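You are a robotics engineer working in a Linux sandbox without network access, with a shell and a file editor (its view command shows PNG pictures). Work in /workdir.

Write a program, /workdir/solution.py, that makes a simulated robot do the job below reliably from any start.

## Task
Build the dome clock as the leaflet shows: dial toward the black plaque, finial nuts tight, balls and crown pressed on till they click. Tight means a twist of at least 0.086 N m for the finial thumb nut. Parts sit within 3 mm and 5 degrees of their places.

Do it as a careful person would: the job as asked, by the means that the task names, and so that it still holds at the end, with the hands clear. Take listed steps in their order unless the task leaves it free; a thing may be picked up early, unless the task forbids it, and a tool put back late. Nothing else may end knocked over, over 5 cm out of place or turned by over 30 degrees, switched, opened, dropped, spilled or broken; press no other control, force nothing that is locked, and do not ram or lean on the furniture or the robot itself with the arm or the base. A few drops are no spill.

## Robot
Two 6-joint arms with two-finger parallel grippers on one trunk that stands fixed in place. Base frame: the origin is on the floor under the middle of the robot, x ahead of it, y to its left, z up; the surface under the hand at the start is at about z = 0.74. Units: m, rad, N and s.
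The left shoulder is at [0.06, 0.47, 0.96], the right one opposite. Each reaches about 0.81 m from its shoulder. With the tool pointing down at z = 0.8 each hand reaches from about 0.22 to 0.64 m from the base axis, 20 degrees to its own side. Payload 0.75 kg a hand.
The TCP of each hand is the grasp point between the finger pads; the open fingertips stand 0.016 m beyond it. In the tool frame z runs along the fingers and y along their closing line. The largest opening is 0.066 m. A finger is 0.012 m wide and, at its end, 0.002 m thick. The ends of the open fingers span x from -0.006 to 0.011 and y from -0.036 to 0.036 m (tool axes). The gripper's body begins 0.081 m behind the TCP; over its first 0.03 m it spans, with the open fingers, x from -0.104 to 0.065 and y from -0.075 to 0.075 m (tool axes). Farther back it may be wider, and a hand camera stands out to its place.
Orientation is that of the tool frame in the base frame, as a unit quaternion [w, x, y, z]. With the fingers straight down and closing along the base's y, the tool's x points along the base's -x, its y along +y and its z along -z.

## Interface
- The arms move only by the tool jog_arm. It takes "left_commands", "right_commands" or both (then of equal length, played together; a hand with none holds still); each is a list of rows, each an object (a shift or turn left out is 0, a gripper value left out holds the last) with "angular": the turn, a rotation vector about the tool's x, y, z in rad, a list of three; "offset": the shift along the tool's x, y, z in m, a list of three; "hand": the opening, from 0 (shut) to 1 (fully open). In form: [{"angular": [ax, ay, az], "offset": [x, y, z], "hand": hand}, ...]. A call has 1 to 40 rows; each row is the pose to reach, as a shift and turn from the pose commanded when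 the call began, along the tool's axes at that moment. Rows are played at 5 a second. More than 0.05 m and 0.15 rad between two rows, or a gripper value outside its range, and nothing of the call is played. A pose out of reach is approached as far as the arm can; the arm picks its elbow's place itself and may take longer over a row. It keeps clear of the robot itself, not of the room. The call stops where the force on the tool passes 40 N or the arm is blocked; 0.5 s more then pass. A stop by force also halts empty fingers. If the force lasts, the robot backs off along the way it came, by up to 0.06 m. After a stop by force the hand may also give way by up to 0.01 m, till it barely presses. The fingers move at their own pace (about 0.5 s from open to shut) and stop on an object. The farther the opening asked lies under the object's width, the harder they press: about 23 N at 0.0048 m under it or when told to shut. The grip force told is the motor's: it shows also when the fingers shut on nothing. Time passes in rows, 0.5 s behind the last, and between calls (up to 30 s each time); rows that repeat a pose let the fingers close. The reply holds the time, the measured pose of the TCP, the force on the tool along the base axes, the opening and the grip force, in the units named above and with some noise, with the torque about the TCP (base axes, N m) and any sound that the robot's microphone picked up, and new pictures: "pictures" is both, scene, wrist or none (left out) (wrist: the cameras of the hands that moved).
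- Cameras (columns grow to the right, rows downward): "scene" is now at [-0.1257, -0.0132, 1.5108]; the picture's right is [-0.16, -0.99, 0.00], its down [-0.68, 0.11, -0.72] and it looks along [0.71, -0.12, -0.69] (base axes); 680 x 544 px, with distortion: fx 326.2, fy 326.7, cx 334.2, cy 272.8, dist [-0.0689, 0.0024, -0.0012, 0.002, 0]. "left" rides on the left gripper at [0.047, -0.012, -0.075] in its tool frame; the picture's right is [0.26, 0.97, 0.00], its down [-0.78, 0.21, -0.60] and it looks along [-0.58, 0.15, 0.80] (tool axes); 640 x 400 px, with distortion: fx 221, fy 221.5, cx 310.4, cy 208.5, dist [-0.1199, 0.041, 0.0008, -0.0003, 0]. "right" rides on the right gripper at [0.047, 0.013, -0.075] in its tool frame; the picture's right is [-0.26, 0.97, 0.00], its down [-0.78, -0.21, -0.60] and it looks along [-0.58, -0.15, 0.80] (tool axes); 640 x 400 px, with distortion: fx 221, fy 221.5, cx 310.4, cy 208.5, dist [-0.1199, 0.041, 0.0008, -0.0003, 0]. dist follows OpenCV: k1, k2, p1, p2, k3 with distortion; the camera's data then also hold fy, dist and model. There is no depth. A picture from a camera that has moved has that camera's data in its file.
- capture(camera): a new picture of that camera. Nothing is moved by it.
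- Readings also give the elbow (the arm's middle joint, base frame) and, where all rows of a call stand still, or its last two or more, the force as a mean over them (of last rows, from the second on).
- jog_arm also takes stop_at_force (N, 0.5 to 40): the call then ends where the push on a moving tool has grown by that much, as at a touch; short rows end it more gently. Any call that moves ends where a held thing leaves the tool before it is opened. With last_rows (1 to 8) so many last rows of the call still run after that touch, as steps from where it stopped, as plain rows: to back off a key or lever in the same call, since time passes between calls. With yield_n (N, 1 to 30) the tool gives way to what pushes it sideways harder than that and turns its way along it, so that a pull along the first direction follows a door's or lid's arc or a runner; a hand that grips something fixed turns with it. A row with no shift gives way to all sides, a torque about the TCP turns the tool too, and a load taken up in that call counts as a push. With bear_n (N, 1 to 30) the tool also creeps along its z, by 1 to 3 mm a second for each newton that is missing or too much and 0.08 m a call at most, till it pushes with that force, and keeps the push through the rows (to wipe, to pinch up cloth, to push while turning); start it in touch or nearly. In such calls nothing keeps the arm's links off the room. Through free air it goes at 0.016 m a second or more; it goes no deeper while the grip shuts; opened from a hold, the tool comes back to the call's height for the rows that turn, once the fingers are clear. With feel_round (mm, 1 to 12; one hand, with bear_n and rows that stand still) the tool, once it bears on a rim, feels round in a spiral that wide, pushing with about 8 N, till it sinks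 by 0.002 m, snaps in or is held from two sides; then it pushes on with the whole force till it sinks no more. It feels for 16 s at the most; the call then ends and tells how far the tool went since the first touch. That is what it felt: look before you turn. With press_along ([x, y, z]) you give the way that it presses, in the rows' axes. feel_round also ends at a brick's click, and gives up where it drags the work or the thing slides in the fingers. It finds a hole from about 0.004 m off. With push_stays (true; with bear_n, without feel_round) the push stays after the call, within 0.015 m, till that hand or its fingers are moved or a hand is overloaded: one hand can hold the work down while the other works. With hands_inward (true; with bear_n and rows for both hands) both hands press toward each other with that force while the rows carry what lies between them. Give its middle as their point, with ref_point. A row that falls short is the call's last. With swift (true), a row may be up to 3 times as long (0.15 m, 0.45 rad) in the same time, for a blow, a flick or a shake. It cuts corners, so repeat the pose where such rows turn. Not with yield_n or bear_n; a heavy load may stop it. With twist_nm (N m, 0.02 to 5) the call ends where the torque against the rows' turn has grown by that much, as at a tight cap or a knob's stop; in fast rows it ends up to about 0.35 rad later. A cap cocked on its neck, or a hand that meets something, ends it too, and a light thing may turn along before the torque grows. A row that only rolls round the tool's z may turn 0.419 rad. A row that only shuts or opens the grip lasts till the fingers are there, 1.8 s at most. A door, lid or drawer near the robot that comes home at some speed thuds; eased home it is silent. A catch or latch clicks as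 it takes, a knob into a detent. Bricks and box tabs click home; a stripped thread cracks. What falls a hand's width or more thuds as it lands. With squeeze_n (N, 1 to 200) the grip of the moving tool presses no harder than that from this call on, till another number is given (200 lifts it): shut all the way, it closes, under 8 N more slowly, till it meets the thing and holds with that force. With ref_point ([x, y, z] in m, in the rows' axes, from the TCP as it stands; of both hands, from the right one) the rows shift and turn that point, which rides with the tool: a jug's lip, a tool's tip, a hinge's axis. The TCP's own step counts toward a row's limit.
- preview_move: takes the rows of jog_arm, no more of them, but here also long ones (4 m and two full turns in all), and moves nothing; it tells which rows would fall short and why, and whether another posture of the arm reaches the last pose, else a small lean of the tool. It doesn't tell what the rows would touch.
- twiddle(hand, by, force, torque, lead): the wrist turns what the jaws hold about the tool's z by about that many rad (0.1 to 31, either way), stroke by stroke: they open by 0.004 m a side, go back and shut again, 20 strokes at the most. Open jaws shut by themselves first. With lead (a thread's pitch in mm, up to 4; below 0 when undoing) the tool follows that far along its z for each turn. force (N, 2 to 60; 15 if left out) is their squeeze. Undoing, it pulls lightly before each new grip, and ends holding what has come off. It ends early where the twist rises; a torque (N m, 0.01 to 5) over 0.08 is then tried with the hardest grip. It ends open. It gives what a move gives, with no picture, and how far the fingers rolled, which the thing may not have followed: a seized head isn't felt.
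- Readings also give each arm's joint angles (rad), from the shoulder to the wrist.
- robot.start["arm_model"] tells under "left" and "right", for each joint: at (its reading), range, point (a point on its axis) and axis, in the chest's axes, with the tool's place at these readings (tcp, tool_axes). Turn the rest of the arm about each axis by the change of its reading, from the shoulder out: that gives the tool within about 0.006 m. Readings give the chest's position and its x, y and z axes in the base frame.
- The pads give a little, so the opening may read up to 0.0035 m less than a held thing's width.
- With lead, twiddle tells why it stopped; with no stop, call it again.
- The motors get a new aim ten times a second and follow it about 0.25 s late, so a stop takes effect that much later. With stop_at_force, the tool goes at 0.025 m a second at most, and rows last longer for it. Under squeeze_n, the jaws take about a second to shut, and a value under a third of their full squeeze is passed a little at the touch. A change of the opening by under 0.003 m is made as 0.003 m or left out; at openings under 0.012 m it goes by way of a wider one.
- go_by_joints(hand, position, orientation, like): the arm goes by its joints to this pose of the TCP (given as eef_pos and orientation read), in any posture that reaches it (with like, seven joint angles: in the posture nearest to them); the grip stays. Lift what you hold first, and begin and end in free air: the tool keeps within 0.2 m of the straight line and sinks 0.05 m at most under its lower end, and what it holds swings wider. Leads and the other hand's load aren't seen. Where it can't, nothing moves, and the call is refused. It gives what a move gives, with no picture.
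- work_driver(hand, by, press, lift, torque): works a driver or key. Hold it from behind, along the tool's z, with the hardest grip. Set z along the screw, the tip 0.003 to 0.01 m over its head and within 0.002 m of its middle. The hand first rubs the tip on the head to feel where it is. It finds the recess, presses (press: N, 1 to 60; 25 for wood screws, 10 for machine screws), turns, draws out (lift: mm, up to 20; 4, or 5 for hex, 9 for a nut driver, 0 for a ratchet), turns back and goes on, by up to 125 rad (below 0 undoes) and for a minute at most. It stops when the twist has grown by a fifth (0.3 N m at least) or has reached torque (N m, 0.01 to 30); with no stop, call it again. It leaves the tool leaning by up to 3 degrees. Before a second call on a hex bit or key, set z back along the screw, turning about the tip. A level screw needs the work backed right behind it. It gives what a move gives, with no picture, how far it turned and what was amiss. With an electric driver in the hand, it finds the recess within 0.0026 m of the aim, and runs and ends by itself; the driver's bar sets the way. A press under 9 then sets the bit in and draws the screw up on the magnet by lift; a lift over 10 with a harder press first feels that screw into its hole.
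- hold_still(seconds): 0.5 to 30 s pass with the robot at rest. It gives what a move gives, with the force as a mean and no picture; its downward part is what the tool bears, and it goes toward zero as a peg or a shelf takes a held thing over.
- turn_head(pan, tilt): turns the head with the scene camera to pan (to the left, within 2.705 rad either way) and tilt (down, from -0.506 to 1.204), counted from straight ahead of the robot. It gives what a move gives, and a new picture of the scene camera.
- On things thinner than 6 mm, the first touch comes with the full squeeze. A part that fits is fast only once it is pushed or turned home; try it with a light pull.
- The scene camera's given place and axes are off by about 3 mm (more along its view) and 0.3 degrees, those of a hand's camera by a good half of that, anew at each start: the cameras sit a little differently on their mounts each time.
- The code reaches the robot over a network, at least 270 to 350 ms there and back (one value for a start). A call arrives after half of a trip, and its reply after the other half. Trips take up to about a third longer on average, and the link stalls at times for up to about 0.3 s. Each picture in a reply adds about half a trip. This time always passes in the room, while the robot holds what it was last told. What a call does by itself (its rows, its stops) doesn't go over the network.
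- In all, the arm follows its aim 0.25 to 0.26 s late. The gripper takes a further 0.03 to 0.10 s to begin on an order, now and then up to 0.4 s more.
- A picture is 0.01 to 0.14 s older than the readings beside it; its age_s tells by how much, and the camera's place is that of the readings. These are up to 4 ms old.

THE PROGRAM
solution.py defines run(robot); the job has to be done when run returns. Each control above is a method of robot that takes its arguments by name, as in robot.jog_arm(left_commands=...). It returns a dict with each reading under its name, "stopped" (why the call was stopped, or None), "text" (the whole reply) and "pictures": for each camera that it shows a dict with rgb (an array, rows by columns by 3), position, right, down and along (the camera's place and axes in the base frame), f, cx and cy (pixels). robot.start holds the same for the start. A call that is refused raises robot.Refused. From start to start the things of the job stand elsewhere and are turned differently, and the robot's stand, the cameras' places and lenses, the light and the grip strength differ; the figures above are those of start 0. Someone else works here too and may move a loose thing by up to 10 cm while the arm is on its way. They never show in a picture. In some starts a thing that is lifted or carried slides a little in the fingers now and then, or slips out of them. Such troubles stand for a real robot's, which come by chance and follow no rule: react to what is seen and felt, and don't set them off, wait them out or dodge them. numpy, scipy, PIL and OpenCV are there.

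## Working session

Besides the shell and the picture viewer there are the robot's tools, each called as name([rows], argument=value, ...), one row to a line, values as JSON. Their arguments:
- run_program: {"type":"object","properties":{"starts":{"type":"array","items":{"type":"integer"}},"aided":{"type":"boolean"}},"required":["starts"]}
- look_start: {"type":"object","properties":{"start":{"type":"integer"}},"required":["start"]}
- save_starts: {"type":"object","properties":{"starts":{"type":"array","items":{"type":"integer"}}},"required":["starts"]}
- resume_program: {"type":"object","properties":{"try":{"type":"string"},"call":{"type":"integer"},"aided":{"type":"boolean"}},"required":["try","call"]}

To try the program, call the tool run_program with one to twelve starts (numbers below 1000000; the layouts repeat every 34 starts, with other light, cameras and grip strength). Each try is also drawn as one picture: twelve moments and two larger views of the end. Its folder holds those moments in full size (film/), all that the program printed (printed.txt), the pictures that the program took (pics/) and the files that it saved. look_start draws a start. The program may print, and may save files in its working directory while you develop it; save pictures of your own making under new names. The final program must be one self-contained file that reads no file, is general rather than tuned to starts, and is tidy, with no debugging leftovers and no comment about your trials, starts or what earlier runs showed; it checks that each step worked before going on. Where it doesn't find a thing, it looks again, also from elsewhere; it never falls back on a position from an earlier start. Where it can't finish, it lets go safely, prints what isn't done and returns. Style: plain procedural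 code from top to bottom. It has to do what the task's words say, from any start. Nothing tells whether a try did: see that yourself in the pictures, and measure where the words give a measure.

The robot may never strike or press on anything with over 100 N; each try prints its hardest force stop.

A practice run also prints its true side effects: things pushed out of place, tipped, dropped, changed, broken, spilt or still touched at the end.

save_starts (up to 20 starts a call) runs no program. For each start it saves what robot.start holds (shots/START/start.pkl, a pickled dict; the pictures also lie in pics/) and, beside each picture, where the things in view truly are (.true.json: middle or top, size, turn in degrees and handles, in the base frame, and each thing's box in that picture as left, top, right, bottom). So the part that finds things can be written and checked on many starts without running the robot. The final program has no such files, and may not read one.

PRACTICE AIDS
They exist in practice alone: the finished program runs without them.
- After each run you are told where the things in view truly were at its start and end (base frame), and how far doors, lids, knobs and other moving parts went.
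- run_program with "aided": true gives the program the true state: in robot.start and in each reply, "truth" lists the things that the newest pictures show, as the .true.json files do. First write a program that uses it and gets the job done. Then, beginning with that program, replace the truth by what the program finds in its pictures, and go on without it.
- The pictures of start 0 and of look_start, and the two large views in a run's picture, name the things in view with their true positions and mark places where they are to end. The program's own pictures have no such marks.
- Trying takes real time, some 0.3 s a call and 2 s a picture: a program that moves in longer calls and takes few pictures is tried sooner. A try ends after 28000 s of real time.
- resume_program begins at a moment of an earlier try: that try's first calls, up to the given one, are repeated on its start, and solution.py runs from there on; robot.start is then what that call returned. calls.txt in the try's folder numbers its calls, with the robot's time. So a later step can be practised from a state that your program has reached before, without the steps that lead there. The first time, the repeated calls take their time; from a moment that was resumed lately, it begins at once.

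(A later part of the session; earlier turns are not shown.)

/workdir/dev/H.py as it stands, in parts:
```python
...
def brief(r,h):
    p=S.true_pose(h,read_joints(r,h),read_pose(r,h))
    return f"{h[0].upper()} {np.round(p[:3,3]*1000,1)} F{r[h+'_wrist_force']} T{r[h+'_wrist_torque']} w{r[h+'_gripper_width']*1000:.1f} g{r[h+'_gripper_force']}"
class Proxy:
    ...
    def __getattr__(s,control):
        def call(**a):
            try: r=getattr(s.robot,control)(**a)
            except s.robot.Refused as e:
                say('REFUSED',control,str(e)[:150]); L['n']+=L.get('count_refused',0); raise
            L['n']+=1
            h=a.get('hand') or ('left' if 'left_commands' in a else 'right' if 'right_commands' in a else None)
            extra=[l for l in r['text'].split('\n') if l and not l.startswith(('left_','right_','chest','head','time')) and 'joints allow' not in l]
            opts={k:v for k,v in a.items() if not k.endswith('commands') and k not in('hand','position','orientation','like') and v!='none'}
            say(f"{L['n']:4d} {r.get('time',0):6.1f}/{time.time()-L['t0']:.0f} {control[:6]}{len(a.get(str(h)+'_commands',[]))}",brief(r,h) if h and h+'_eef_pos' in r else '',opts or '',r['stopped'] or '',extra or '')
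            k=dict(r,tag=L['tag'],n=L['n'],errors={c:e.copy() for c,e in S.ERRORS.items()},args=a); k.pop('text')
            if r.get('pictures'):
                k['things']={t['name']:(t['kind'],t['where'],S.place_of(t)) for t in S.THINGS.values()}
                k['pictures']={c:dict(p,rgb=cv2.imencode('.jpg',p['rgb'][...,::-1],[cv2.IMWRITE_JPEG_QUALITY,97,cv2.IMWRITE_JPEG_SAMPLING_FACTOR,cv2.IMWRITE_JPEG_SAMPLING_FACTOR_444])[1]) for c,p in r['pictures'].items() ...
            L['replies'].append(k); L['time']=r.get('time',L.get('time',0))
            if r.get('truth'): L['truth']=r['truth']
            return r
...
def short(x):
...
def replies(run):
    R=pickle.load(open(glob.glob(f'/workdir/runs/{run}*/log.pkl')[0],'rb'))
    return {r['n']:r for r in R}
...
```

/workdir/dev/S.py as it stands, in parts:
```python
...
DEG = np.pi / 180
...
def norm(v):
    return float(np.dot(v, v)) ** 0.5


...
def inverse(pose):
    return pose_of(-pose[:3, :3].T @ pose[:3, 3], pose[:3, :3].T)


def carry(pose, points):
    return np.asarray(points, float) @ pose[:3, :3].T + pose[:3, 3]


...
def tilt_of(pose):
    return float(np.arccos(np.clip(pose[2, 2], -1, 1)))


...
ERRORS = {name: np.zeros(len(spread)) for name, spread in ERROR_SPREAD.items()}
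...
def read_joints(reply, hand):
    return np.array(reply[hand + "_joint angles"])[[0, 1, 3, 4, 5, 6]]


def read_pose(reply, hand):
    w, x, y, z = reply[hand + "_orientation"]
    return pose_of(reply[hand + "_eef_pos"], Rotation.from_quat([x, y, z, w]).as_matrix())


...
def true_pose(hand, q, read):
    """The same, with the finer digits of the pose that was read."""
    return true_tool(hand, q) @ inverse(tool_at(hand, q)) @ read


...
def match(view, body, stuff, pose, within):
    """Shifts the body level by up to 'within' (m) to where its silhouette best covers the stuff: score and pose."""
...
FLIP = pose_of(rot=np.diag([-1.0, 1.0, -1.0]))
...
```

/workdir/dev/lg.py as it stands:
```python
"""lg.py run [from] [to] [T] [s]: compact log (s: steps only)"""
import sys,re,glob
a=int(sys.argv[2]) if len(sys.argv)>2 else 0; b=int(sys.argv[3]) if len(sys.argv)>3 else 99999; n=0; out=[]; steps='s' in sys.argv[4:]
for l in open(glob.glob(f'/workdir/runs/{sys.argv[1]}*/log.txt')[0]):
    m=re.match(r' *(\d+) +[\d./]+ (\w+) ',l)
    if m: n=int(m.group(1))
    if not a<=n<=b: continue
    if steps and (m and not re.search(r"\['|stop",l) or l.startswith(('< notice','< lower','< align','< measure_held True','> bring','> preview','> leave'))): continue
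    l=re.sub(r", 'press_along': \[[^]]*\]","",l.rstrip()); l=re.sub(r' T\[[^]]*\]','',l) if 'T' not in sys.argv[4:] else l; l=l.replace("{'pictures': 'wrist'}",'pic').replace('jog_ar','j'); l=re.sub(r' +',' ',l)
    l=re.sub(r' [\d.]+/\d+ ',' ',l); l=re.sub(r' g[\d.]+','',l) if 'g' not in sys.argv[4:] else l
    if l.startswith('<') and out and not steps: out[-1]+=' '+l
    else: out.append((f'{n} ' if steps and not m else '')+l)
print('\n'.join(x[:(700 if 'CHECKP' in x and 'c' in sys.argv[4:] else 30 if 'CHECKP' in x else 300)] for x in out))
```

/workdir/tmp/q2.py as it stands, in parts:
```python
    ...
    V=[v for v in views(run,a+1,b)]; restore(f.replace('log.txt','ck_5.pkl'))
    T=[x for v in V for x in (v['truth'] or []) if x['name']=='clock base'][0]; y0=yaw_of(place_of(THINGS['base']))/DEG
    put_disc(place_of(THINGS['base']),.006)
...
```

```bash
cd /workdir; python dev/lg.py 041_start387 135 182 | cut -c1-220; cat dev/v.py | head -20
```

```text
 135 j1 L [512.9 90.8 867. ] F[-6.7, 4.7, 0.0] w65.5 pic < notice base dome nut1
 136 j2 L [513.1 90.6 867.3] F[-5.1, 3.4, 0.7] w65.5
 137 j4 L [514.9 91.6 823.6] F[0.7, -1.0, 1.6] w65.5
 138 j1 L [514.9 91.8 823.3] F[0.2, -0.4, 1.5] w65.5 pic < notice base nut1
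 139 j2 L [514.9 93.5 805.2] F[-0.7, -0.5, 0.9] w65.5
 140 j3 L [515.4 92.9 798.9] F[0.5, -0.7, 0.7] w65.5
 141 j2 L [516. 92.4 794.2] F[0.8, -0.1, 1.8] w65.5
 142 j2 L [515.1 91.4 789. ] F[0.3, -0.4, 0.7] w65.5 < lower True miss [-0.6 0.3 -1.2]
 143 j2 L [514.6 91.3 789. ] F[0.5, 0.2, 4.3] w60.0
 144 j6 L [495.7 88.4 788.9] F[10.8, -1.5, -2.7] w60.0
 145 j7 L [455.4 61. 788.7] F[7.8, -2.8, -2.6] w60.0
 146 j6 L [419. 38.8 788.9] F[7.3, -3.7, -3.3] w60.0
 147 j6 L [391.9 25.5 789.3] F[6.6, -2.1, -3.0] w59.3
 148 j6 L [358.1 10.6 789.2] F[-3.3, 2.2, 8.0] w31.7 stopped in row 6 (left hand): the held thing left the tool; the commanded pose is now the measured one ['stopped in row 6 (left hand): the held thing left the tool; th
 149 go_by_0 L [357.7 10.4 789.3] F[0.4, -2.7, 0.6] w0.0 stopped (left hand): the held thing left the tool; the commanded pose is now the measured one ['stopped (left hand): the held thing left the tool; the commanded po
 150 j2 L [357.4 9.8 791.1] F[-0.3, 1.7, -1.7] w0.0
 151 j2 L [357.1 8.3 791.8] F[1.1, -2.0, -1.0] w66.0
 152 j4 L [359.5 4.4 816.5] F[0.0, -1.6, -2.4] w66.0
 153 j5 L [358.7 7.1 883.6] F[-0.2, 1.3, -3.6] w66.0
> settle_base 0.6981
 154 go_by_0 L [384.9 54.7 910.8] F[-0.3, -0.1, -2.4] w66.0
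 155 j1 L [384.5 54.4 912. ] F[1.9, -1.4, -1.4] w66.0 pic
 156 go_by_0 L [449.4 125.3 911.1] F[-0.5, -0.8, 0.6] w66.0
 157 go_by_0 L [449. 124.4 875.4] F[0.6, 0.9, 1.5] w66.0
 158 j1 L [448.7 124.1 874.9] F[1.0, -0.4, 1.6] w66.0 pic
 159 go_by_0 L [ 208.1 460. 1114. ] F[0.9, -0.1, 2.8] w66.0
 160 go_by_0 R [434.4 -12.8 895.5] F[-4.6, -5.1, 0.2] w66.0
 161 j1 R [434.4 -12.3 895.8] F[-4.6, -4.8, 0.1] w66.0 pic
 162 go_by_0 R [434.7 -12.5 946.2] F[-1.2, 0.6, -2.0] w66.0
 163 go_by_0 R [316.1 12.4 946.8] F[1.9, 5.3, -0.1] w66.0
 164 go_by_0 R [315.6 12.7 876.3] F[-0.2, 0.4, 0.5] w66.0
 165 j1 R [315.4 12.9 875.5] F[-0.7, 0.5, 1.5] w66.0 pic < notice board base platform movement block pillar1 ball3 < notice base movement block crown nut2 < notice board base pendulum ball1 ball2 ball4 < notice board bas
> drag <l c0.2 lean15>
 166 go_by_0 R [ 206.9 -451.7 1112.4] F[0.4, 1.5, 0.9] w66.0
 167 go_by_0 L [376.8 28.2 865.8] F[-3.2, 4.8, 0.2] w66.0
 168 j1 L [377.1 27.7 865.9] F[-1.9, 4.7, 0.3] w66.0 pic < notice board base platform movement block pillar1
 169 j2 L [377.4 27.3 866.1] F[-2.6, 5.2, 0.3] w66.0
 170 j4 L [380.3 28.2 821.9] F[1.2, -0.4, 0.9] w66.0
 171 j1 L [380.3 28.4 821.5] F[0.7, -0.4, 2.0] w66.0 pic < notice board base movement
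 172 j2 L [380. 28.6 804.7] F[-0.4, -0.4, 0.8] w66.0
 173 j3 L [380.3 28.6 797.9] F[0.8, -0.6, 1.6] w66.0
 174 j3 L [380.3 28.8 792.2] F[0.4, -1.7, 1.3] w66.0
 175 j2 L [380.5 28.9 787. ] F[0.9, -1.5, 1.9] w66.0 < lower True miss [-0.5 -0.5 -0.3]
 176 j2 L [372.6 20.3 786.3] F[-0.7, -6.0, 1.3] w17.8
 177 j2 L [372.6 18.7 786.8] F[1.7, -4.2, 0.7] w66.0
!! 177 At placing the base: the fingers didn't shut on the base.
> stand_back
 178 go_by_0 L [372.6 18.7 786.8] F[0.3, -0.4, -0.6] w66.0
 179 j2 L [372.6 18.9 786.8] F[-0.2, 0.2, 0.9] w66.0
 180 j4 L [372.2 19.7 797.4] F[-0.4, -0.1, -3.3] w66.0
 181 j3 L [371.7 19.8 825.9] F[0.2, 0.3, -3.3] w66.0
 182 j4 L [371.6 20.1 836.7] F[0.4, 0.2, -2.0] w66.0
"""v.py run n1,n2,... [half mm] [thing|tcp] [size]: rectified crops with the believed outlines"""
import sys; sys.path.insert(0,'/workdir/dev')
from H import *
R=replies(sys.argv[1]); ns=[int(x) for x in sys.argv[2].split(',')]; half=float(sys.argv[3])/1000 if len(sys.argv)>3 else 0; what=sys.argv[4] if len(sys.argv)>4 else 'tcp'; size=int(sys.argv[5]) if len(sys.argv)>5 else 400
ims=[]; ns=[next(m for m in sorted(R) if m>=n and R[m].get('pictures') and 'scene' not in R[m]['pictures']) for n in ns]
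for n in ns:
    v=view_at(R,n); items=[(b,p) for k,w,p in v['things'].values() for b,st in KINDS[k]['features'] if carry(inverse(v['pose'])@p,b['middle'])[2]>0.02]
    if not half:
        ims.append(overlay(v,items,box=(0,0)+v['rgb'].shape[1::-1],zoom=1)); continue
    c=carry(v['tool'],[.003,0,float(what[3:] or 12)/1000]) if what.startswith('tcp') else carry(v['things'][what][2],KINDS[v['things'][what][0]]['solid']['middle'])
    up=None if abs(unit(c-v['pose'][:3,3])[2])<.8 else -v['tool'][:3,0]
    ims.append(show(v,c,half,items,size,up=up,gain=1.3,step=6))
sheet(ims,min(len(ims),(1280//ims[0].size[0])),'/workdir/tmp/v.png',ns)
```

```bash
cd /workdir; python dev/v.py 041_start387 138,171 && python - <<'EOF'
import sys; sys.path.insert(0,'/workdir/dev')
from H import *
R=replies('041_start387')
for n in (138,155,165,168,171):
    r=R[n]; print(n, short(r['things']['base'][2]), [(t['centre'],t['yaw'],t['tilt']) for t in r['truth'] if t['name']=='clock base'])
EOF
```

```text
138 [534.7  98.  741.3]y11.9t0.1 [([0.538, 0.094, 0.796], 11.0, 0)]
155 [402.6  44.  740. ]y52.6t0.0 [([0.377, 0.004, 0.796], -20.0, 0)]
165 [402.6  44.  740. ]y52.6t0.0 [([0.377, 0.004, 0.796], -20.0, 0)]
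168 [373.6   8.2 740.2]y78.9t0.2 [([0.377, 0.004, 0.796], -20.0, 0)]
171 [373.7   8.3 740.1]y78.9t0.2 [([0.377, 0.004, 0.796], -20.0, 0)]
```

```bash
cd /workdir; python dev/lg.py 041_start377 1233 1345 s | cut -c1-200 | tail -32; python dev/lg.py 041_start377 1305 1338 | cut -c1-200
```

```text
1233 j2 R [ 332.2 -200. 872.6] F[-1.1, 1.0, -1.7] w23.5 ['heard: thud']
1233 !! 1233 At the crown: the crown slipped from the fingers.
1233 > stand_back
1236 > take_stock
1238 > settle_base 1.0472
1252 > examine movement 1.0472
1258 < find_turn 2 [343.8 -7.8 842.1]y98.9t0.1
1258 < examine [343.8 -7.8 842.1]y98.9t0.1
1258 > search [1]
1258 < find crown:l [ 345.9 -193.4 748.4]y-155.4t90.0
1262 < find crown:l [ 344. -191.1 748.5]y45.5t90.0
1262 > seat_part crown movement [24] 0.0078 0.0600
1265 > take crown <r c2.6 lean40 lean50>
1268 < refit True [ 344. -191. 748.5]y41.3t90.0
1271 < refit False [ 344. -191. 748.5]y41.2t90.0
1279 REFUSED go_by_joints it found no way there; nothing moved
1282 < measure_held False [-14.6 0.1 17.9]y0.0t122.3
1284 > let_down right [344.6 -14.1 928.5]y99.0t122.1 0.0078 0.0000
1291 < let_down False miss [-0.8 -0.5 -3.5] short 0.0 q3 1.75
1294 > let_down right [344.6 -13.9 928.3]y98.9t121.9 0.0078 0.0000
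1301 < let_down False miss [-0.2 0.2 -3.8] short 0.0 q3 1.76
1306 > let_down right [345.1 -14.1 928.5]y100.4t127.7 0.0078 0.0000
1314 < let_down True miss [-2.5 1.8 1.1] short 0.0 q3 1.69
1317 > press_on crown 0.0257 0.0090
1330 < press_on False
1330 > examine movement 0.1396
1335 < find_turn 2 [344. -7.6 842.3]y98.5t0.0
1335 < examine [344. -7.6 842.3]y98.5t0.0
1342 < sits False
1342 !! 1342 At the crown: the crown doesn't click.
1342 > stand_back
1344 > take_stock
1305 j4 R [344. -12.6 970. ] F[-3.9, -3.3, -1.6] w15.7
1306 j3 R [346. -13.3 957.9] F[0.1, 1.3, 1.2] w15.7
> let_down right [345.1 -14.1 928.5]y100.4t127.7 0.0078 0.0000
1307 j3 R [345.5 -14.2 950.5] F[0.8, 0.9, 2.1] w15.7
1308 j2 R [345.7 -14.2 946.1] F[-0.1, 0.9, 1.0] w15.7
1309 j2 R [345.3 -14. 941.2] F[0.7, 0.4, 1.6] w15.7 < lower True miss [ -0.2 -0.3 -12.7]
1310 j2 R [345.4 -14.9 935.7] F[0.8, 1.1, 0.8] w15.7
1311 j2 R [345.6 -14.8 932.4] F[0.7, 0.4, 1.9] w15.7
1312 j2 R [346.5 -15.3 930.6] F[-0.3, -0.1, 1.7] w15.7 < lower True miss [-1.4 1.1 -2.1]
1313 j3 R [347.6 -16.4 927.6] F[0.9, -1.6, 4.7] w15.7
1314 j3 R [347.7 -16. 927.4] F[-0.5, -1.9, 7.1] w15.7 < let_down True miss [-2.5 1.8 1.1] short 0.0 q3 1.69
> leave <r c2.6 lean40 lean50>
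1315 j2 R [345.8 -15.6 920.6] F[0.5, 0.8, 3.2] w25.7
1316 j4 R [343.3 -15.5 927.7] F[0.3, -1.0, -1.8] w25.7
1317 j5 R [343.5 -14.8 977.1] F[-0.3, -0.3, -2.9] w25.7
> press_on crown 0.0257 0.0090
1318 j2 R [343.6 -14.7 977.7] F[0.3, -0.1, -2.4] w9.2
1319 go_by_0 R [343.7 -11.1 997.9] F[-5.1, -7.7, -2.3] w9.2
1320 j2 R [344.6 -11.7 980.3] F[4.8, 8.6, 1.5] w9.2
1321 j2 R [345. -12.3 965. ] F[4.7, 6.7, 1.9] w9.2
1322 j4 R [345.7 -12.8 960.1] F[1.8, 3.1, 1.9] w9.2
1323 j2 R [346.1 -12.5 955.8] F[1.6, 2.5, 1.8] w9.2
1324 j2 R [346.4 -12. 951.6] F[1.8, 2.4, 2.7] w9.2 < lower True miss [-1.2 0.1 -3.1]
1325 j2 R [344.8 -12.1 947.3] F[0.6, 2.0, 0.1] w9.2
1326 j2 R [345.2 -11.6 946.8] F[1.0, 2.3, 1.7] w9.2 < lower True miss [ 0.1 -0.3 1.7]
1327 j3 R [344.6 -11.6 944.1] F[0.6, -0.1, 1.7] w9.2
1328 j3 R [344.3 -11.7 936.9] F[0.7, 0.4, 2.0] w9.2
1329 j4 R [343.5 -11. 950.2] F[-2.6, -4.3, -2.3] w9.2
1330 j4 R [342.9 -11.1 987.5] F[-5.0, -6.9, -2.4] w9.2 < press_on False
> examine movement 0.1396
1331 j2 R [342.8 -11.4 987.9] F[-0.4, -0.6, 0.1] w65.9
1332 go_by_0 R [332.2 -6.6 966.2] F[3.7, 7.1, 0.9] w65.9
1333 j1 R [332.3 -7.1 966.3] F[2.3, 6.5, 0.6] w65.9 pic < notice base
1334 go_by_0 R [366.5 -40.3 957.6] F[4.8, 3.9, 0.3] w65.9
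1335 j1 R [365.9 -40.9 957.3] F[4.0, 4.9, -0.4] w65.9 pic < notice base < notice movement < notice movement < find_turn 2 [344. -7.6 842.3]y98.5t0.0 < examine [344. -7.6 842.3]y98.5t0.0
1336 go_by_0 R [343.9 -19.2 991.9] F[-4.5, -5.5, -2.2] w65.9
1337 j1 R [344.4 -19.6 992.1] F[-3.7, -5.6, -1.7] w65.9 pic
1338 go_by_0 R [ 210.3 -452.8 1115. ] F[0.7, 0.2, 2.8] w65.9
```

```bash
cd /workdir; python dev/lg.py 041_start377 1265 1304 | cut -c1-200; python dev/v.py 041_start377 1271,1279,1282,1284,1294,1304 35 tcp14 320
```

```text
1265 j1 R [346.4 -19. 971.1] F[-1.9, -1.4, 0.1] w65.9 pic < notice board base block
> take crown <r c2.6 lean40 lean50>
1266 go_by_0 R [ 325.5 -204.2 972. ] F[2.0, 3.5, 0.2] w65.9
1267 go_by_0 R [ 324.2 -203. 841.5] F[1.1, 0.0, 1.1] w65.9
1268 j1 R [ 323.8 -203.6 840.8] F[0.6, -0.2, 1.4] w65.9 pic < notice board base crown < refit True [ 344. -191. 748.5]y41.3t90.0
1269 j2 R [ 323.8 -204.7 840. ] F[0.4, -1.3, 0.2] w28.9
1270 j4 R [ 325. -203.9 797.9] F[-0.4, 0.1, 1.0] w28.9
1271 j1 R [ 325.1 -204. 797.9] F[-0.9, -0.5, 2.1] w28.9 pic < notice base < notice < refit False [ 344. -191. 748.5]y41.2t90.0
1272 j2 R [ 324.5 -205. 779.9] F[-1.0, -1.5, 1.8] w28.9
1273 j3 R [ 325.2 -205.5 771. ] F[-1.8, -0.8, 1.3] w28.9
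1274 j2 R [ 326.2 -204.6 764.7] F[-1.1, -0.7, 2.6] w28.9
1275 j2 R [ 325.2 -203.9 759.4] F[-0.9, -0.4, 2.5] w28.9 < lower True miss [ 0. -0.5 1.6]
1276 j2 R [ 326.4 -203.8 759.9] F[-0.6, -1.1, 2.4] w15.7
1277 j4 R [ 325.5 -205.3 765.9] F[1.0, 2.2, -3.8] w15.7
1278 j6 R [ 325.8 -204.8 834.1] F[-0.2, -0.1, -2.8] w15.7
1279 j1 R [ 325.8 -204.5 834.5] F[-0.9, 0.2, -2.4] w15.7 pic < measure_held True [-14.6 0.1 17.9]y0.0t122.3
> bring crown <r c2.6 lean40 lean50> [343.6 -6.8 906.8]y99.0t0.0
REFUSED go_by_joints it found no way there; nothing moved
1280 j14 R [ 323.1 -205.4 989. ] F[0.4, -0.8, -2.0] w15.7
1281 go_by_0 R [351.5 -15. 984.2] F[3.3, 3.3, 0.3] w15.7
1282 j1 R [351.4 -15. 984.2] F[3.1, 2.9, -0.1] w15.7 pic < notice board base < measure_held False [-14.6 0.1 17.9]y0.0t122.3
1283 j3 R [344.3 -14.2 957.7] F[-0.3, -1.0, 1.6] w15.7
1284 j1 R [344.1 -14.3 957.4] F[1.1, 0.2, 1.4] w15.7 pic < notice board base < measure_held True [-14.5 0.1 17.7]y0.0t122.1
> let_down right [344.6 -14.1 928.5]y99.0t122.1 0.0078 0.0000
1285 j3 R [343.8 -13.4 951.9] F[0.1, -0.4, 1.0] w15.7
1286 j2 R [343. -13.3 946. ] F[0.9, 0.7, 2.1] w15.7
1287 j2 R [342.7 -14.1 940.1] F[0.3, 0.6, 1.4] w15.7 < lower True miss [ 1.8 0.1 -11.5]
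1288 j2 R [344.7 -14.5 934.2] F[1.8, 0.0, 1.3] w15.7
1289 j2 R [344.7 -14.1 932.1] F[0.9, 0.7, 3.0] w15.7
1290 j2 R [345. -13.7 932. ] F[-0.3, -1.8, 3.6] w15.7 < lower True miss [-0.7 -0.3 -3.5]
1291 j3 R [345.1 -13.6 932. ] F[-1.2, -1.1, 7.6] w15.7 < let_down False miss [-0.8 -0.5 -3.5] short 0.0 q3 1.75
1292 j5 R [346.6 -14.2 971.2] F[-1.3, -0.1, -2.3] w15.7
1293 j2 R [345.3 -15.1 963.4] F[1.0, 0.7, 0.9] w15.7
1294 j1 R [345.3 -15.3 963.1] F[0.0, 0.9, 1.6] w15.7 pic < notice board base movement < measure_held True [-14.4 0.1 17.4]y0.0t121.9
> let_down right [344.6 -13.9 928.3]y98.9t121.9 0.0078 0.0000
1295 j4 R [345.9 -14.8 950.2] F[1.0, -0.1, 1.1] w15.7
1296 j2 R [345.5 -14. 945.2] F[-0.7, 0.2, 0.4] w15.7
1297 j2 R [344.5 -14.2 941. ] F[0.4, 0.7, 2.6] w15.7 < lower True miss [ 0.2 0.2 -12.8]
1298 j2 R [344.6 -14.4 936.6] F[1.1, 0.7, 1.7] w15.7
1299 j2 R [344.6 -14.4 932.1] F[0.4, 1.1, 1.5] w15.7
1300 j2 R [344.8 -14.4 932.1] F[0.5, -0.5, 3.7] w15.7 < lower True miss [-0.1 0.3 -3.8]
1301 j3 R [344.9 -14.3 932. ] F[-2.3, -1.1, 6.5] w15.7 < let_down False miss [-0.2 0.2 -3.8] short 0.0 q3 1.76
1302 j5 R [342.6 -15.2 969.6] F[0.4, 0.3, -2.7] w15.7
1303 j2 R [343.5 -13.4 964.7] F[-2.2, -3.1, -0.4] w15.7
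1304 j1 R [343.7 -13.3 964.9] F[-2.7, -3.5, -0.1] w15.7 pic < notice board base movement < measure_held True [-13.1 0.2 18.6]y-0.0t127.7
```

View /workdir/tmp/v.png

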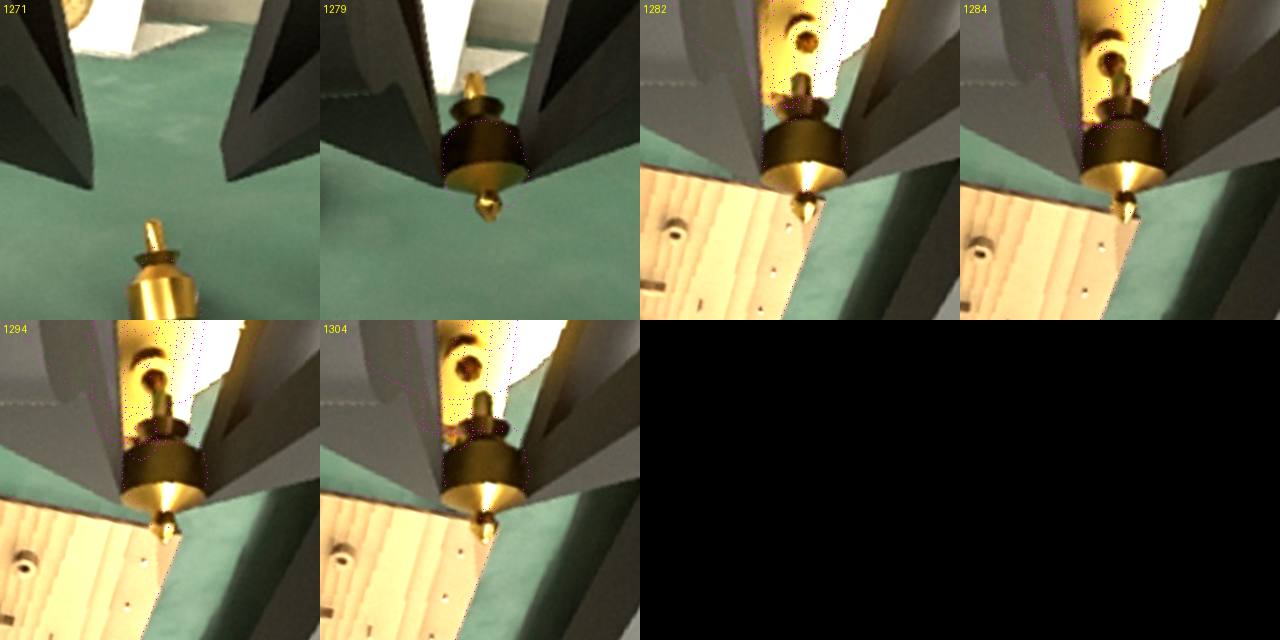

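```bash
cd /workdir; cat > tmp/st1.py <<'EOF'
import re,glob,collections
D=collections.defaultdict(list)
for f in sorted(glob.glob('/workdir/runs/0[34]*/log.txt')):
    kind=None;k=0
    for l in open(f):
        if l.startswith('> seat_part'): kind=l.split()[2];k=0
        if l.startswith('> take '): lean=re.findall(r'lean(\d+)',l)
        m=re.match(r'< let_down (\w+) miss \[(.*)\] short (\S+)',l)
        if m and kind:
            v=[float(x) for x in m.group(2).split()]; k+=1
            D[kind].append((round(-v[2]-float(m.group(3)),1),m.group(1)[0],k,f.split('/')[3][2:].replace('_start',':'),round((v[0]**2+v[1]**2)**.5,1)))
for kind,v in D.items():
    t=sorted(x[0] for x in v if x[1]=='T'); print(kind,len(t),'True h: min %.1f p10 %.1f med %.1f p90 %.1f max %.1f'%(t[0],t[len(t)//10],t[len(t)//2],t[len(t)*9//10],t[-1]),'side max',sorted(x[4] for x in v if x[1]=='T')[-4:])
    print('   F:',' '.join(f'{x[3]}#{x[2]}={x[0]}' for x in v if x[1]=='F' and x[2]<4))
EOF
python tmp/st1.py
```

```text
pendulum 57 True h: min -1.1 p10 -0.7 med 0.1 p90 0.9 max 1.2 side max [1.4, 1.5, 1.5, 1.5]
   F: 
ball 209 True h: min -2.8 p10 -1.4 med -0.2 p90 1.1 max 1.8 side max [3.5, 3.7, 5.9, 6.9]
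   F: 5:205#1=4.7 5:205#2=6.1 5:205#3=4.0 5:208#1=4.8 5:208#2=4.5 5:208#3=4.3 6:211#1=1.8 6:214#1=3.8 6:214#2=3.8 6:214#3=8.5 6:214#1=3.4 6:214#2=3.1 6:214#3=2.9 7:284#1=5.8 7:284#2=6.0 7:284#3=5.9 7:284#1=6.0 7:284#2=5.8 7:284#3=5.7 7:284#1=5.2 7:284#2=4.7 7:284#3=4.4 7:284#1=4.3 7:284#2=4.0 7:284#3=3.7 7:285#1=3.7 7:285#2=4.0 7:286#1=6.6 7:286#2=6.5 7:286#3=7.1 7:289#1=17.4 7:290#1=6.2 7:290#2=6.0 7:290#3=6.4 7:290#1=6.2 7:290#2=7.1 7:290#3=5.7 7:290#1=6.1 7:290#2=6.1 7:290#3=6.3 9:341#1=2.1 9:341#2=2.1 9:341#3=2.1 9:342#1=2.7 9:346#1=3.9 9:369#1=3.1 1:378#1=7.7 1:378#2=2.5 1:378#3=7.2 1:381#1=4.8 1:384#1=4.3 1:384#1=11.0 1:384#2=4.5
pillar 95 True h: min -1.6 p10 -0.3 med 0.2 p90 0.9 max 3.0 side max [2.3, 2.8, 3.3, 3.8]
   F: 7:289#1=49.0 9:340#1=12.1 9:340#2=11.9 9:340#3=96.5 9:340#1=10.2 9:340#2=9.8 9:340#3=11.2 9:346#1=85.8
platform 44 True h: min -1.2 p10 -0.7 med 0.1 p90 2.2 max 2.7 side max [1.2, 1.3, 1.5, 1.6]
   F: 6:211#1=15.4 6:211#2=15.4 6:211#3=15.6 6:211#1=15.7 6:211#2=15.8 6:211#3=15.7 6:211#1=15.5 6:211#2=15.4 6:211#3=15.4 6:211#1=14.7 6:211#2=14.6 6:211#3=14.7 6:211#1=14.3 6:211#2=14.8 6:211#3=14.5 6:218#1=9.2 6:218#2=8.6 7:282#1=3.6 7:282#2=4.0 8:314#1=14.9 8:314#2=15.5 8:314#3=8.2 8:315#1=4.1 8:329#1=3.6 8:329#2=3.8 9:340#1=15.2 9:373#1=9.7 9:373#2=15.4 1:382#1=3.8 1:384#1=3.3
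nut 86 True h: min -2.3 p10 -1.3 med -0.5 p90 0.5 max 2.6 side max [2.1, 2.1, 2.5, 3.0]
   F: 5:205#1=5.4 5:205#2=5.3 5:205#3=5.1 5:206#1=5.1 6:210#1=6.8 6:218#1=3.4 6:218#2=6.5 6:218#3=3.2 7:282#1=6.1 8:315#1=6.2 8:322#1=5.0 8:330#1=6.6 8:330#2=6.7 8:330#3=6.5 9:340#1=4.0 9:348#1=5.5 9:348#2=5.2 9:348#3=5.2 1:376#1=4.6 1:377#1=5.4 1:386#1=5.1
movement 40 True h: min -0.8 p10 -0.3 med 0.4 p90 1.3 max 2.9 side max [1.4, 1.6, 1.6, 1.7]
   F: 6:210#1=11.7 6:210#2=11.7 6:210#3=11.5 6:216#1=3.0 7:285#1=8.8 8:329#1=9.4
crown 40 True h: min -1.6 p10 -0.9 med -0.0 p90 0.9 max 1.9 side max [1.1, 1.2, 1.5, 3.1]
   F: 9:348#1=7.3 9:348#2=7.4 9:348#3=7.3 9:373#1=9.8 9:373#2=9.5 9:373#3=9.6 1:377#1=3.5 1:377#2=3.8 1:383#1=8.5 1:383#2=7.7 1:383#3=8.1
dome 34 True h: min -1.5 p10 -0.9 med -0.1 p90 0.8 max 4.2 side max [2.8, 2.9, 2.9, 3.0]
   F: 6:216#1=3.5 6:216#2=3.7 6:216#3=3.7 1:384#1=8.6
```

```bash
cd /workdir; python dev/lg.py 041_start382 1062 1093 T | cut -c1-170; echo ...; python dev/lg.py 041_start382 1128 1142 T | cut -c1-170;  python dev/lg.py 041_start382 1093 1300 s | grep -E "tighten|!!|take n|let_down (T|F)" | cut -c1-150
```

```text
1062 j13 R [325.7 -49.5 862.8] F[0.6, -0.7, -0.2] T[-0.05, -0.01, -0.02] w25.9
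1063 j2 R [325.6 -49.3 862.9] F[-0.6, -2.1, 0.7] T[0.2, 0.07, -0.02] w14.9
1064 j2 R [325.6 -49.3 862.9] F[0.3, 0.0, -0.6] T[0.12, 0.11, -0.06] w14.9
1065 j4 R [325.5 -48.8 862.7] F[-0.4, -1.3, 0.4] T[0.05, -0.03, 0.08] w14.9 {'twist_nm': 0.2}
1066 j4 R [325.9 -49.1 862.7] F[0.4, -2.2, -0.1] T[0.07, 0.17, 0.09] w14.9 {'twist_nm': 0.2}
1067 j4 R [326.1 -50.1 862.5] F[-0.5, -2.4, 0.2] T[0.25, -0.07, 0.08] w14.9 {'twist_nm': 0.2}
1068 j4 R [325.6 -50.6 862.2] F[-1.1, -3.2, 0.2] T[0.08, -0.03, 0.06] w14.8 {'twist_nm': 0.2}
1069 j2 R [325.7 -50.1 862.7] F[-0.9, -1.0, -1.8] T[0.06, -0.01, -0.08] w25.7
1070 j13 R [326.1 -49.9 863. ] F[0.7, 1.0, -0.9] T[-0.04, 0.05, -0.02] w25.7
1071 j2 R [325.1 -49.5 862.8] F[-0.6, -1.1, -1.0] T[0.04, -0.07, 0.04] w25.7
1072 j2 R [325.4 -49.9 862.7] F[-1.0, -3.6, 0.3] T[0.1, 0.01, 0.02] w14.9
1073 j2 R [325.4 -49.9 862.7] F[1.9, 0.5, 1.7] T[0.09, 0.14, 0.03] w14.9
1074 j4 R [325.5 -49.8 862.9] F[-1.5, -2.0, -0.3] T[0.15, -0.03, 0.03] w14.9 {'twist_nm': 0.2}
1075 j4 R [325.5 -49.8 862.9] F[-0.1, -1.0, 0.1] T[0.1, 0.04, 0.02] w14.8 {'twist_nm': 0.2}
1076 j4 R [325.5 -49.7 862.8] F[1.4, -0.8, 0.8] T[0.21, -0.01, 0.04] w14.9 {'twist_nm': 0.2}
1077 j4 R [325.5 -49.7 862.8] F[-0.1, -1.7, 0.5] T[0.05, -0.02, 0.04] w14.8 {'twist_nm': 0.2}
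1078 j2 R [325. -49.6 862.8] F[0.2, -0.5, -0.4] T[-0.03, -0.02, -0.05] w25.7
1079 j13 R [324.4 -50.7 861.8] F[-1.0, -1.4, -0.9] T[-0.02, -0.04, -0.01] w25.7
1080 j2 R [324.2 -50.3 861.6] F[0.6, 1.0, 1.6] T[0.05, 0.08, 0.0] w14.6
1081 j2 R [324.2 -50.4 861.6] F[2.0, 1.3, 2.0] T[0.03, 0.05, -0.04] w14.6
1082 j4 R [323.7 -49.7 861.6] F[1.1, 2.8, -0.7] T[0.08, -0.01, 0.04] w14.4 {'twist_nm': 0.2}
1083 j4 R [324.2 -50.7 861.2] F[1.8, 0.6, -0.1] T[0.07, 0.17, 0.04] w14.2 {'twist_nm': 0.2}
1084 j4 R [324.3 -51.7 861.3] F[-1.5, -2.5, 0.4] T[0.22, -0.01, 0.12] w14.2 {'twist_nm': 0.2}
1085 j4 R [321.8 -50.3 861.1] F[-0.4, 0.3, -0.2] T[-0.01, 0.06, -0.06] w14.6 {'twist_nm': 0.2}
1086 j2 R [322. -49.6 861.1] F[0.8, 1.1, -1.2] T[0.05, 0.02, 0.01] w26.5
1087 j13 R [321.8 -50. 861.5] F[0.7, 0.1, -1.5] T[0.04, -0.01, -0.04] w26.5
1088 j2 R [322.3 -50.9 861.5] F[1.4, 0.6, 0.1] T[0.1, 0.06, 0.08] w14.2
1089 j2 R [322.4 -51.2 861.1] F[-0.3, 0.0, 0.7] T[0.19, 0.05, 0.08] w14.4
1090 j4 R [329.8 -59.7 861.9] F[1.6, -5.4, 2.3] T[0.08, -0.01, 0.09] w7.6 {'twist_nm': 0.2}
1091 j4 R [331.5 -63.1 863.2] F[-2.0, -3.2, -0.6] T[0.05, -0.06, -0.03] w0.0 {'twist_nm': 0.2} stopped in row 3 (right hand): the held thing left the tool; the commanded 
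!! 1091 At the nuts: the fingers have lost the nut.
> stand_back
1092 go_by_0 R [331.4 -63.3 863.1] F[-2.3, -1.0, -0.5] T[0.01, -0.05, 0.02] w0.0
1093 j2 R [331.4 -63.3 863.2] F[-0.4, -0.7, -0.2] T[0.03, -0.03, 0.0] w0.0
...
1128 j2 R [327.9 -49.5 877.4] F[-1.5, -0.5, 1.5] T[-0.07, 0.02, -0.04] w27.9
1129 j3 R [328.6 -48.5 873. ] F[-0.8, 0.4, 1.6] T[-0.06, 0.04, -0.02] w27.9
1130 j2 R [328.5 -48.6 867.9] F[0.2, 1.2, 0.1] T[-0.02, 0.0, -0.03] w27.9 < lower True miss [-1. 0. -1.3]
1131 j2 R [328.1 -48.6 867.3] F[0.1, 0.7, 5.3] T[-0.11, -0.06, -0.04] w14.6
1132 j2 R [328.1 -48.6 867.3] F[-2.3, -3.3, 1.7] T[0.02, -0.07, -0.03] w14.6
1133 j4 R [330.4 -49.7 867.1] F[0.3, -2.1, 3.7] T[-0.07, 0.04, 0.09] w14.6 {'twist_nm': 0.2}
1134 j4 R [328.8 -48.4 866.5] F[0.2, -2.6, 1.1] T[-0.09, -0.07, 0.08] w14.6 {'twist_nm': 0.2}
1135 j2 R [328.9 -48.5 865.6] F[-4.3, -4.4, -0.1] T[0.05, -0.05, 0.0] w25.6
1136 j13 R [330.4 -47.3 865. ] F[-0.7, -0.6, 0.6] T[0.03, -0.02, -0.05] w25.6
1137 j2 R [328. -49.5 864.8] F[-1.3, -2.9, 0.0] T[0.01, -0.06, -0.05] w25.6
1138 j2 R [328.2 -49.7 864.8] F[-3.1, -3.4, 0.7] T[0.12, -0.05, 0.01] w14.9
1139 j2 R [328.2 -49.7 864.8] F[-3.0, -3.0, -0.5] T[0.12, -0.06, 0.0] w14.9
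1140 j4 R [332.7 -53.2 864.9] F[-2.0, -5.9, 4.9] T[0.07, 0.0, 0.12] w13.7 {'twist_nm': 0.2}
1141 j4 R [338.9 -59.2 864.6] F[0.6, 1.1, -0.3] T[-0.04, 0.04, -0.04] w0.0 {'twist_nm': 0.2} stopped in row 3 (right hand): the held thing left the tool; the commanded po
!! 1141 At the nuts: the fingers have lost the nut.
> stand_back
1142 go_by_0 R [338.9 -59.1 864.6] F[-0.1, -0.7, 0.0] T[-0.06, -0.01, -0.01] w0.0
1120 > tighten nut 2
1141 !! 1141 At the nuts: the fingers have lost the nut.
1173 > tighten nut 2
1186 !! 1186 At the nuts: the fingers have lost the nut.
1216 > tighten nut 2
1229 !! 1229 At the nuts: the fingers have lost the nut.
1257 > tighten nut 2
```

```bash
cd /workdir; cat > tmp/p8.py <<'EOF'
import sys; sys.path.insert(0,'/workdir/dev')
from H import *
R=replies(sys.argv[1]); a,b=int(sys.argv[2]),int(sys.argv[3]); h=sys.argv[4]
truth=None
for n in sorted(R):
    r=R[n]
    if r.get('truth') and n<=b: truth=[np.array(t['centre']) for t in r['truth'] if 'nut' in t['name']] or truth; tn=n
    if a<=n<=b and h+'_eef_pos' in r:
        for c,e in r['errors'].items(): S.ERRORS[c]=e.copy()
        q=read_joints(r,h); T=S.true_pose(h,q,read_pose(r,h)); p=carry(T,[.001,0,.01]); nut=min(truth,key=lambda c:norm(c-p))
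        bel=[np.round(v[2][:3,3]*1e3,1) for k,v in r.get('things',{}).items() if 'nut' in k and norm(v[2][:3,3]-p)<.1]
        print(n,'pad',np.round(p*1e3,1),'nut(tool)',np.round(carry(inverse(T),nut)*1e3,1),'@',tn,'q5 %.1f tilt %.1f w%.1f'%(q[5],tilt_of(T@FLIP)/DEG,r[h+'_gripper_width']*1e3),r[h+'_wrist_force'],r[h+'_wrist_torque'][2],bel and (bel,nut) or '')
EOF
python tmp/p8.py 041_start382 1125 1141 right; echo; python tmp/p8.py 041_start382 1178 1186 right;  echo; python tmp/p8.py 041_start382 1220 1229 right; echo; python tmp/p8.py 041_start382 1262 1290 right
```

```text
1125 pad [327.3 -48.8 892.5] nut(tool) [ 4.3  2.1 46.5] @ 1125 q5 -0.5 tilt 0.3 w27.9 [0.5, 0.5, 1.8] -0.01 
1126 pad [327.3 -49.  892.3] nut(tool) [ 4.1  2.1 46.3] @ 1126 q5 -0.5 tilt 0.3 w27.9 [-0.1, -0.4, 2.4] -0.01 ([array([327.4, -49.5, 841.6])], array([ 0.33, -0.05,  0.86]))
1127 pad [326.3 -50.9 874.2] nut(tool) [ 2.2  1.2 28.2] @ 1127 q5 -0.5 tilt 0.3 w27.9 [-0.1, 1.1, 1.3] 0.04 
1128 pad [327.9 -50.5 867.5] nut(tool) [ 2.7  2.7 21.5] @ 1128 q5 -0.5 tilt 0.3 w27.9 [-1.5, -0.5, 1.5] -0.04 
1129 pad [328.6 -49.5 863. ] nut(tool) [ 3.8  3.3 16.9] @ 1129 q5 -0.5 tilt 0.4 w27.9 [-0.8, 0.4, 1.6] -0.02 
1130 pad [328.4 -49.7 857.9] nut(tool) [ 3.7  3.2 11.9] @ 1130 q5 -0.5 tilt 0.3 w27.9 [0.2, 1.2, 0.1] -0.03 
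1131 pad [328.  -49.6 857.3] nut(tool) [ 3.7  2.7 11.3] @ 1131 q5 -0.5 tilt 0.2 w14.6 [0.1, 0.7, 5.3] -0.04 
1132 pad [328.  -49.6 857.3] nut(tool) [ 3.7  2.7 11.3] @ 1132 q5 -0.5 tilt 0.2 w14.6 [-2.3, -3.3, 1.7] -0.03 
1133 pad [329.5 -49.7 857.1] nut(tool) [ 5.3 -2.6 11.1] @ 1133 q5 1.1 tilt 0.2 w14.6 [0.3, -2.1, 3.7] 0.09 
1134 pad [328.8 -47.4 856.5] nut(tool) [-3.6 -2.7 10.5] @ 1134 q5 2.6 tilt 0.1 w14.6 [0.2, -2.6, 1.1] 0.08 
1135 pad [328.9 -47.5 855.6] nut(tool) [-3.5 -2.8  9.6] @ 1135 q5 2.6 tilt 0.3 w25.6 [-4.3, -4.4, -0.1] 0.0 
1136 pad [331.4 -46.9 855. ] nut(tool) [-6.   2.3  9. ] @ 1136 q5 -2.6 tilt 0.1 w25.6 [-0.7, -0.6, 0.6] -0.05 
1137 pad [328.8 -49.2 854.8] nut(tool) [-2.8  1.3  8.8] @ 1137 q5 -2.6 tilt 0.7 w25.6 [-1.3, -2.9, 0.0] -0.05 
1138 pad [329.  -49.4 854.8] nut(tool) [-2.9  1.1  8.9] @ 1138 q5 -2.6 tilt 0.8 w14.9 [-3.1, -3.4, 0.7] 0.01 
1139 pad [329.  -49.4 854.8] nut(tool) [-2.9  1.1  8.9] @ 1139 q5 -2.6 tilt 0.8 w14.9 [-3.0, -3.0, -0.5] 0.0 
1140 pad [333.3 -54.1 854.9] nut(tool) [-5.4  4.1  8.9] @ 1140 q5 -1.3 tilt 1.3 w13.7 [-2.0, -5.9, 4.9] 0.12 
1141 pad [338.8 -60.4 854.6] nut(tool) [-9.2  8.1  8.4] @ 1141 q5 -0.6 tilt 1.6 w0.0 [0.6, 1.1, -0.3] -0.04 

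1178 pad [334.2 -45.5 890.9] nut(tool) [ 5.7  2.8 45. ] @ 1178 q5 -0.5 tilt 0.2 w28.1 [0.1, 0.8, 0.9] -0.02 ([array([333.5, -46.7, 841.7])], array([ 0.33, -0.05,  0.86]))
1179 pad [333.4 -46.7 872.9] nut(tool) [ 4.4  2.1 26.9] @ 1179 q5 -0.5 tilt 0.2 w28.1 [-0.5, 0.7, 1.2] -0.04 
1180 pad [333.1 -47.4 866.2] nut(tool) [ 3.6  2.  20.2] @ 1180 q5 -0.5 tilt 0.2 w28.1 [-0.2, 0.5, 1.3] -0.01 
1181 pad [333.2 -47.3 861.4] nut(tool) [ 3.8  2.1 15.4] @ 1181 q5 -0.5 tilt 0.2 w28.1 [0.4, -0.1, 1.9] -0.01 
1182 pad [333.1 -47.1 856.7] nut(tool) [ 4.   1.9 10.7] @ 1182 q5 -0.5 tilt 0.2 w28.1 [-0.2, 0.5, 1.9] -0.03 
1183 pad [334.1 -47.6 856.5] nut(tool) [ 3.6  3.  10.5] @ 1183 q5 -0.5 tilt 0.1 w14.6 [0.1, 0.1, 5.4] -0.03 
1184 pad [334.1 -47.6 856.5] nut(tool) [ 3.6  3.  10.5] @ 1184 q5 -0.5 tilt 0.1 w14.6 [1.7, 2.2, 6.9] 0.0 
1185 pad [332.7 -46.9 856. ] nut(tool) [ 2.7 -3.1 10. ] @ 1185 q5 1.0 tilt 0.1 w14.6 [0.4, 1.6, 1.6] 0.08 
1186 pad [326.5 -38.  855.9] nut(tool) [-13.1  -0.    9.7] @ 1186 q5 2.2 tilt 1.0 w0.0 [2.1, 1.0, 0.1] 0.02 

1220 pad [332.7 -47.7 936.2] nut(tool) [ 4.2  0.3 90.2] @ 1220 q5 -0.5 tilt 0.2 w27.7 [-2.3, -3.9, -1.5] -0.04 
1221 pad [335.2 -49.8 890.8] nut(tool) [ 2.3  3.1 44.8] @ 1221 q5 -0.5 tilt 0.2 w27.7 [0.6, 0.8, 1.1] -0.05 
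1222 pad [335.3 -49.8 890.1] nut(tool) [ 2.3  3.2 44.1] @ 1222 q5 -0.5 tilt 0.2 w27.7 [0.0, -1.1, 0.5] 0.0 ([array([334.2, -48.6, 841.8])], array([ 0.33, -0.05,  0.86]))
1223 pad [334.5 -47.4 875.8] nut(tool) [ 4.7  2.2 29.8] @ 1223 q5 -0.5 tilt 0.2 w27.7 [0.0, -0.2, 1.4] -0.02 
1224 pad [334.  -48.  867.1] nut(tool) [ 4.2  1.8 21.1] @ 1224 q5 -0.5 tilt 0.2 w27.7 [0.5, -0.1, 2.0] 0.05 
1225 pad [333.1 -48.7 861.3] nut(tool) [ 3.4  0.9 15.3] @ 1225 q5 -0.5 tilt 0.1 w27.7 [0.8, 0.4, 1.3] 0.03 
1226 pad [332.9 -49.2 856.4] nut(tool) [ 2.8  0.8 10.4] @ 1226 q5 -0.5 tilt 0.2 w27.7 [-0.2, -0.2, 2.0] 0.02 
1227 pad [333.9 -49.9 856.2] nut(tool) [ 3.2  1.8 10.2] @ 1227 q5 -0.5 tilt 0.3 w14.2 [-0.9, -1.9, 3.3] -0.03 
1228 pad [334.  -50.  856.2] nut(tool) [ 3.2  1.8 10.3] @ 1228 q5 -0.5 tilt 0.3 w14.2 [-1.5, -2.0, 2.6] -0.03 
1229 pad [330.7 -53.1 854.6] nut(tool) [-8.7  0.8  8.4] @ 1229 q5 0.8 tilt 1.2 w0.0 [1.5, 0.8, 3.9] 0.0 

1262 pad [340.4 -47.2 891.4] nut(tool) [ 3.7  0.4 45.4] @ 1262 q5 -0.6 tilt 0.2 w28.1 [0.2, -0.4, 2.1] 0.03 
1263 pad [340.3 -47.3 891.2] nut(tool) [ 3.6  0.3 45.2] @ 1263 q5 -0.6 tilt 0.2 w28.1 [0.1, -0.2, 0.5] 0.02 ([array([341.6, -46.8, 841.8])], array([ 0.34, -0.05,  0.86]))
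1264 pad [341.8 -47.2 875. ] nut(tool) [ 3.7  1.9 29. ] @ 1264 q5 -0.6 tilt 0.2 w28.1 [0.4, 0.5, 0.6] 0.01 
1265 pad [342.5 -46.3 867.9] nut(tool) [ 4.6  2.5 21.9] @ 1265 q5 -0.6 tilt 0.2 w28.1 [-0.1, -0.6, 1.8] -0.03 
1266 pad [342.1 -46.9 862.7] nut(tool) [ 4.1  2.1 16.7] @ 1266 q5 -0.6 tilt 0.1 w28.1 [0.1, 0.8, 2.0] 0.0 
1267 pad [342.3 -46.9 857.8] nut(tool) [ 4.1  2.3 11.8] @ 1267 q5 -0.6 tilt 0.1 w28.1 [1.3, 0.0, 1.5] 0.0 
1268 pad [342.2 -47.  857.3] nut(tool) [ 4.   2.2 11.3] @ 1268 q5 -0.6 tilt 0.2 w14.2 [-2.0, -1.9, 3.2] 0.01 
1269 pad [342.3 -47.  857.3] nut(tool) [ 4.   2.3 11.3] @ 1269 q5 -0.6 tilt 0.4 w14.2 [-3.1, -4.3, 1.1] 0.0 
1270 pad [343.7 -46.7 857.4] nut(tool) [ 4.7 -3.3 11.4] @ 1270 q5 1.0 tilt 0.5 w14.6 [-1.1, -3.3, 1.8] 0.1 
1271 pad [343.3 -44.7 856.2] nut(tool) [-3.4 -2.1 10.3] @ 1271 q5 2.6 tilt 0.3 w14.6 [-1.9, -2.7, 2.3] 0.17 
1272 pad [343.9 -45.1 856.1] nut(tool) [-3.  -2.7 10.1] @ 1272 q5 2.6 tilt 0.4 w25.6 [-1.0, -1.2, 1.2] -0.05 
1273 pad [342.5 -46.2 856.6] nut(tool) [ 3.6 -1.8 10.7] @ 1273 q5 0.5 tilt 0.4 w25.6 [-3.0, -3.2, 0.5] -0.04 
1274 pad [342.5 -47.  856.6] nut(tool) [ 3.3 -1.1 10.6] @ 1274 q5 0.5 tilt 0.6 w25.6 [-1.3, -4.7, 0.6] -0.02 
1275 pad [342.6 -46.9 856.5] nut(tool) [ 3.4 -1.1 10.6] @ 1275 q5 0.5 tilt 0.7 w25.6 [-2.4, -4.6, -0.4] -0.01 
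1276 pad [343.4 -46.9 856.5] nut(tool) [ 4.1 -0.7 10.5] @ 1276 q5 0.5 tilt 0.7 w25.6 [-1.9, -2.1, -0.1] 0.02 
1277 pad [343.5 -46.8 856.5] nut(tool) [ 4.2 -0.8 10.5] @ 1277 q5 0.5 tilt 0.7 w25.6 [-1.0, -2.0, 0.0] -0.03 
1278 pad [343.1 -46.6 856.6] nut(tool) [ 4.  -1.1 10.7] @ 1278 q5 0.5 tilt 0.7 w14.9 [-3.0, -3.7, 0.6] 0.02 
1279 pad [343.1 -46.6 856.6] nut(tool) [ 4.  -1.1 10.7] @ 1279 q5 0.5 tilt 0.7 w14.9 [-1.7, -4.2, -0.5] 0.05 
1280 pad [343.6 -46.7 856.4] nut(tool) [ 4.3 -1.1 10.4] @ 1280 q5 0.6 tilt 0.7 w14.9 [-0.7, -2.3, 3.9] 0.18 
1281 pad [343.6 -46.8 856.4] nut(tool) [ 4.1 -1.3 10.5] @ 1281 q5 0.7 tilt 0.7 w15.1 [-1.3, -2.2, 2.5] 0.16 
1282 pad [344.  -46.7 856.4] nut(tool) [ 4.5 -1.5 10.4] @ 1282 q5 0.7 tilt 0.8 w14.9 [-2.1, -4.0, -0.2] 0.06 
1283 pad [344.4 -46.4 856.2] nut(tool) [ 4.8 -2.  10.2] @ 1283 q5 0.8 tilt 0.8 w14.9 [0.7, -0.8, 2.3] 0.12 
1284 pad [345.1 -46.4 856.3] nut(tool) [ 5.3 -2.3 10.3] @ 1284 q5 0.9 tilt 0.7 w14.8 [-0.3, -0.2, 3.6] 0.12 
1285 pad [345.3 -46.6 856.3] nut(tool) [ 5.4 -2.4 10.3] @ 1285 q5 1.0 tilt 0.8 w14.6 [-0.4, -1.6, 1.1] 0.03 
1286 pad [345.6 -46.7 856.3] nut(tool) [ 5.5 -2.6 10.3] @ 1286 q5 1.1 tilt 0.8 w14.6 [1.4, -0.3, 2.6] 0.19 
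1287 pad [345.8 -46.9 856.3] nut(tool) [ 5.5 -2.8 10.3] @ 1287 q5 1.1 tilt 0.7 w14.8 [1.4, 0.6, 3.6] 0.19 
1288 pad [346.9 -46.1 856.4] nut(tool) [ 6.4 -3.8 10.4] @ 1288 q5 1.1 tilt 0.7 w25.7 [-1.5, -1.1, 0.3] -0.04 
1289 pad [347.8 -44.3 867.9] nut(tool) [ 7.1 -5.6 21.9] @ 1289 q5 1.1 tilt 0.5 w25.7 [0.8, 1.7, -2.0] -0.01 
1290 pad [347.2 -45.  915.5] nut(tool) [ 6.9 -4.5 69.5] @ 1290 q5 1.1 tilt 0.6 w25.7 [0.3, 1.5, -2.7] -0.07 
```

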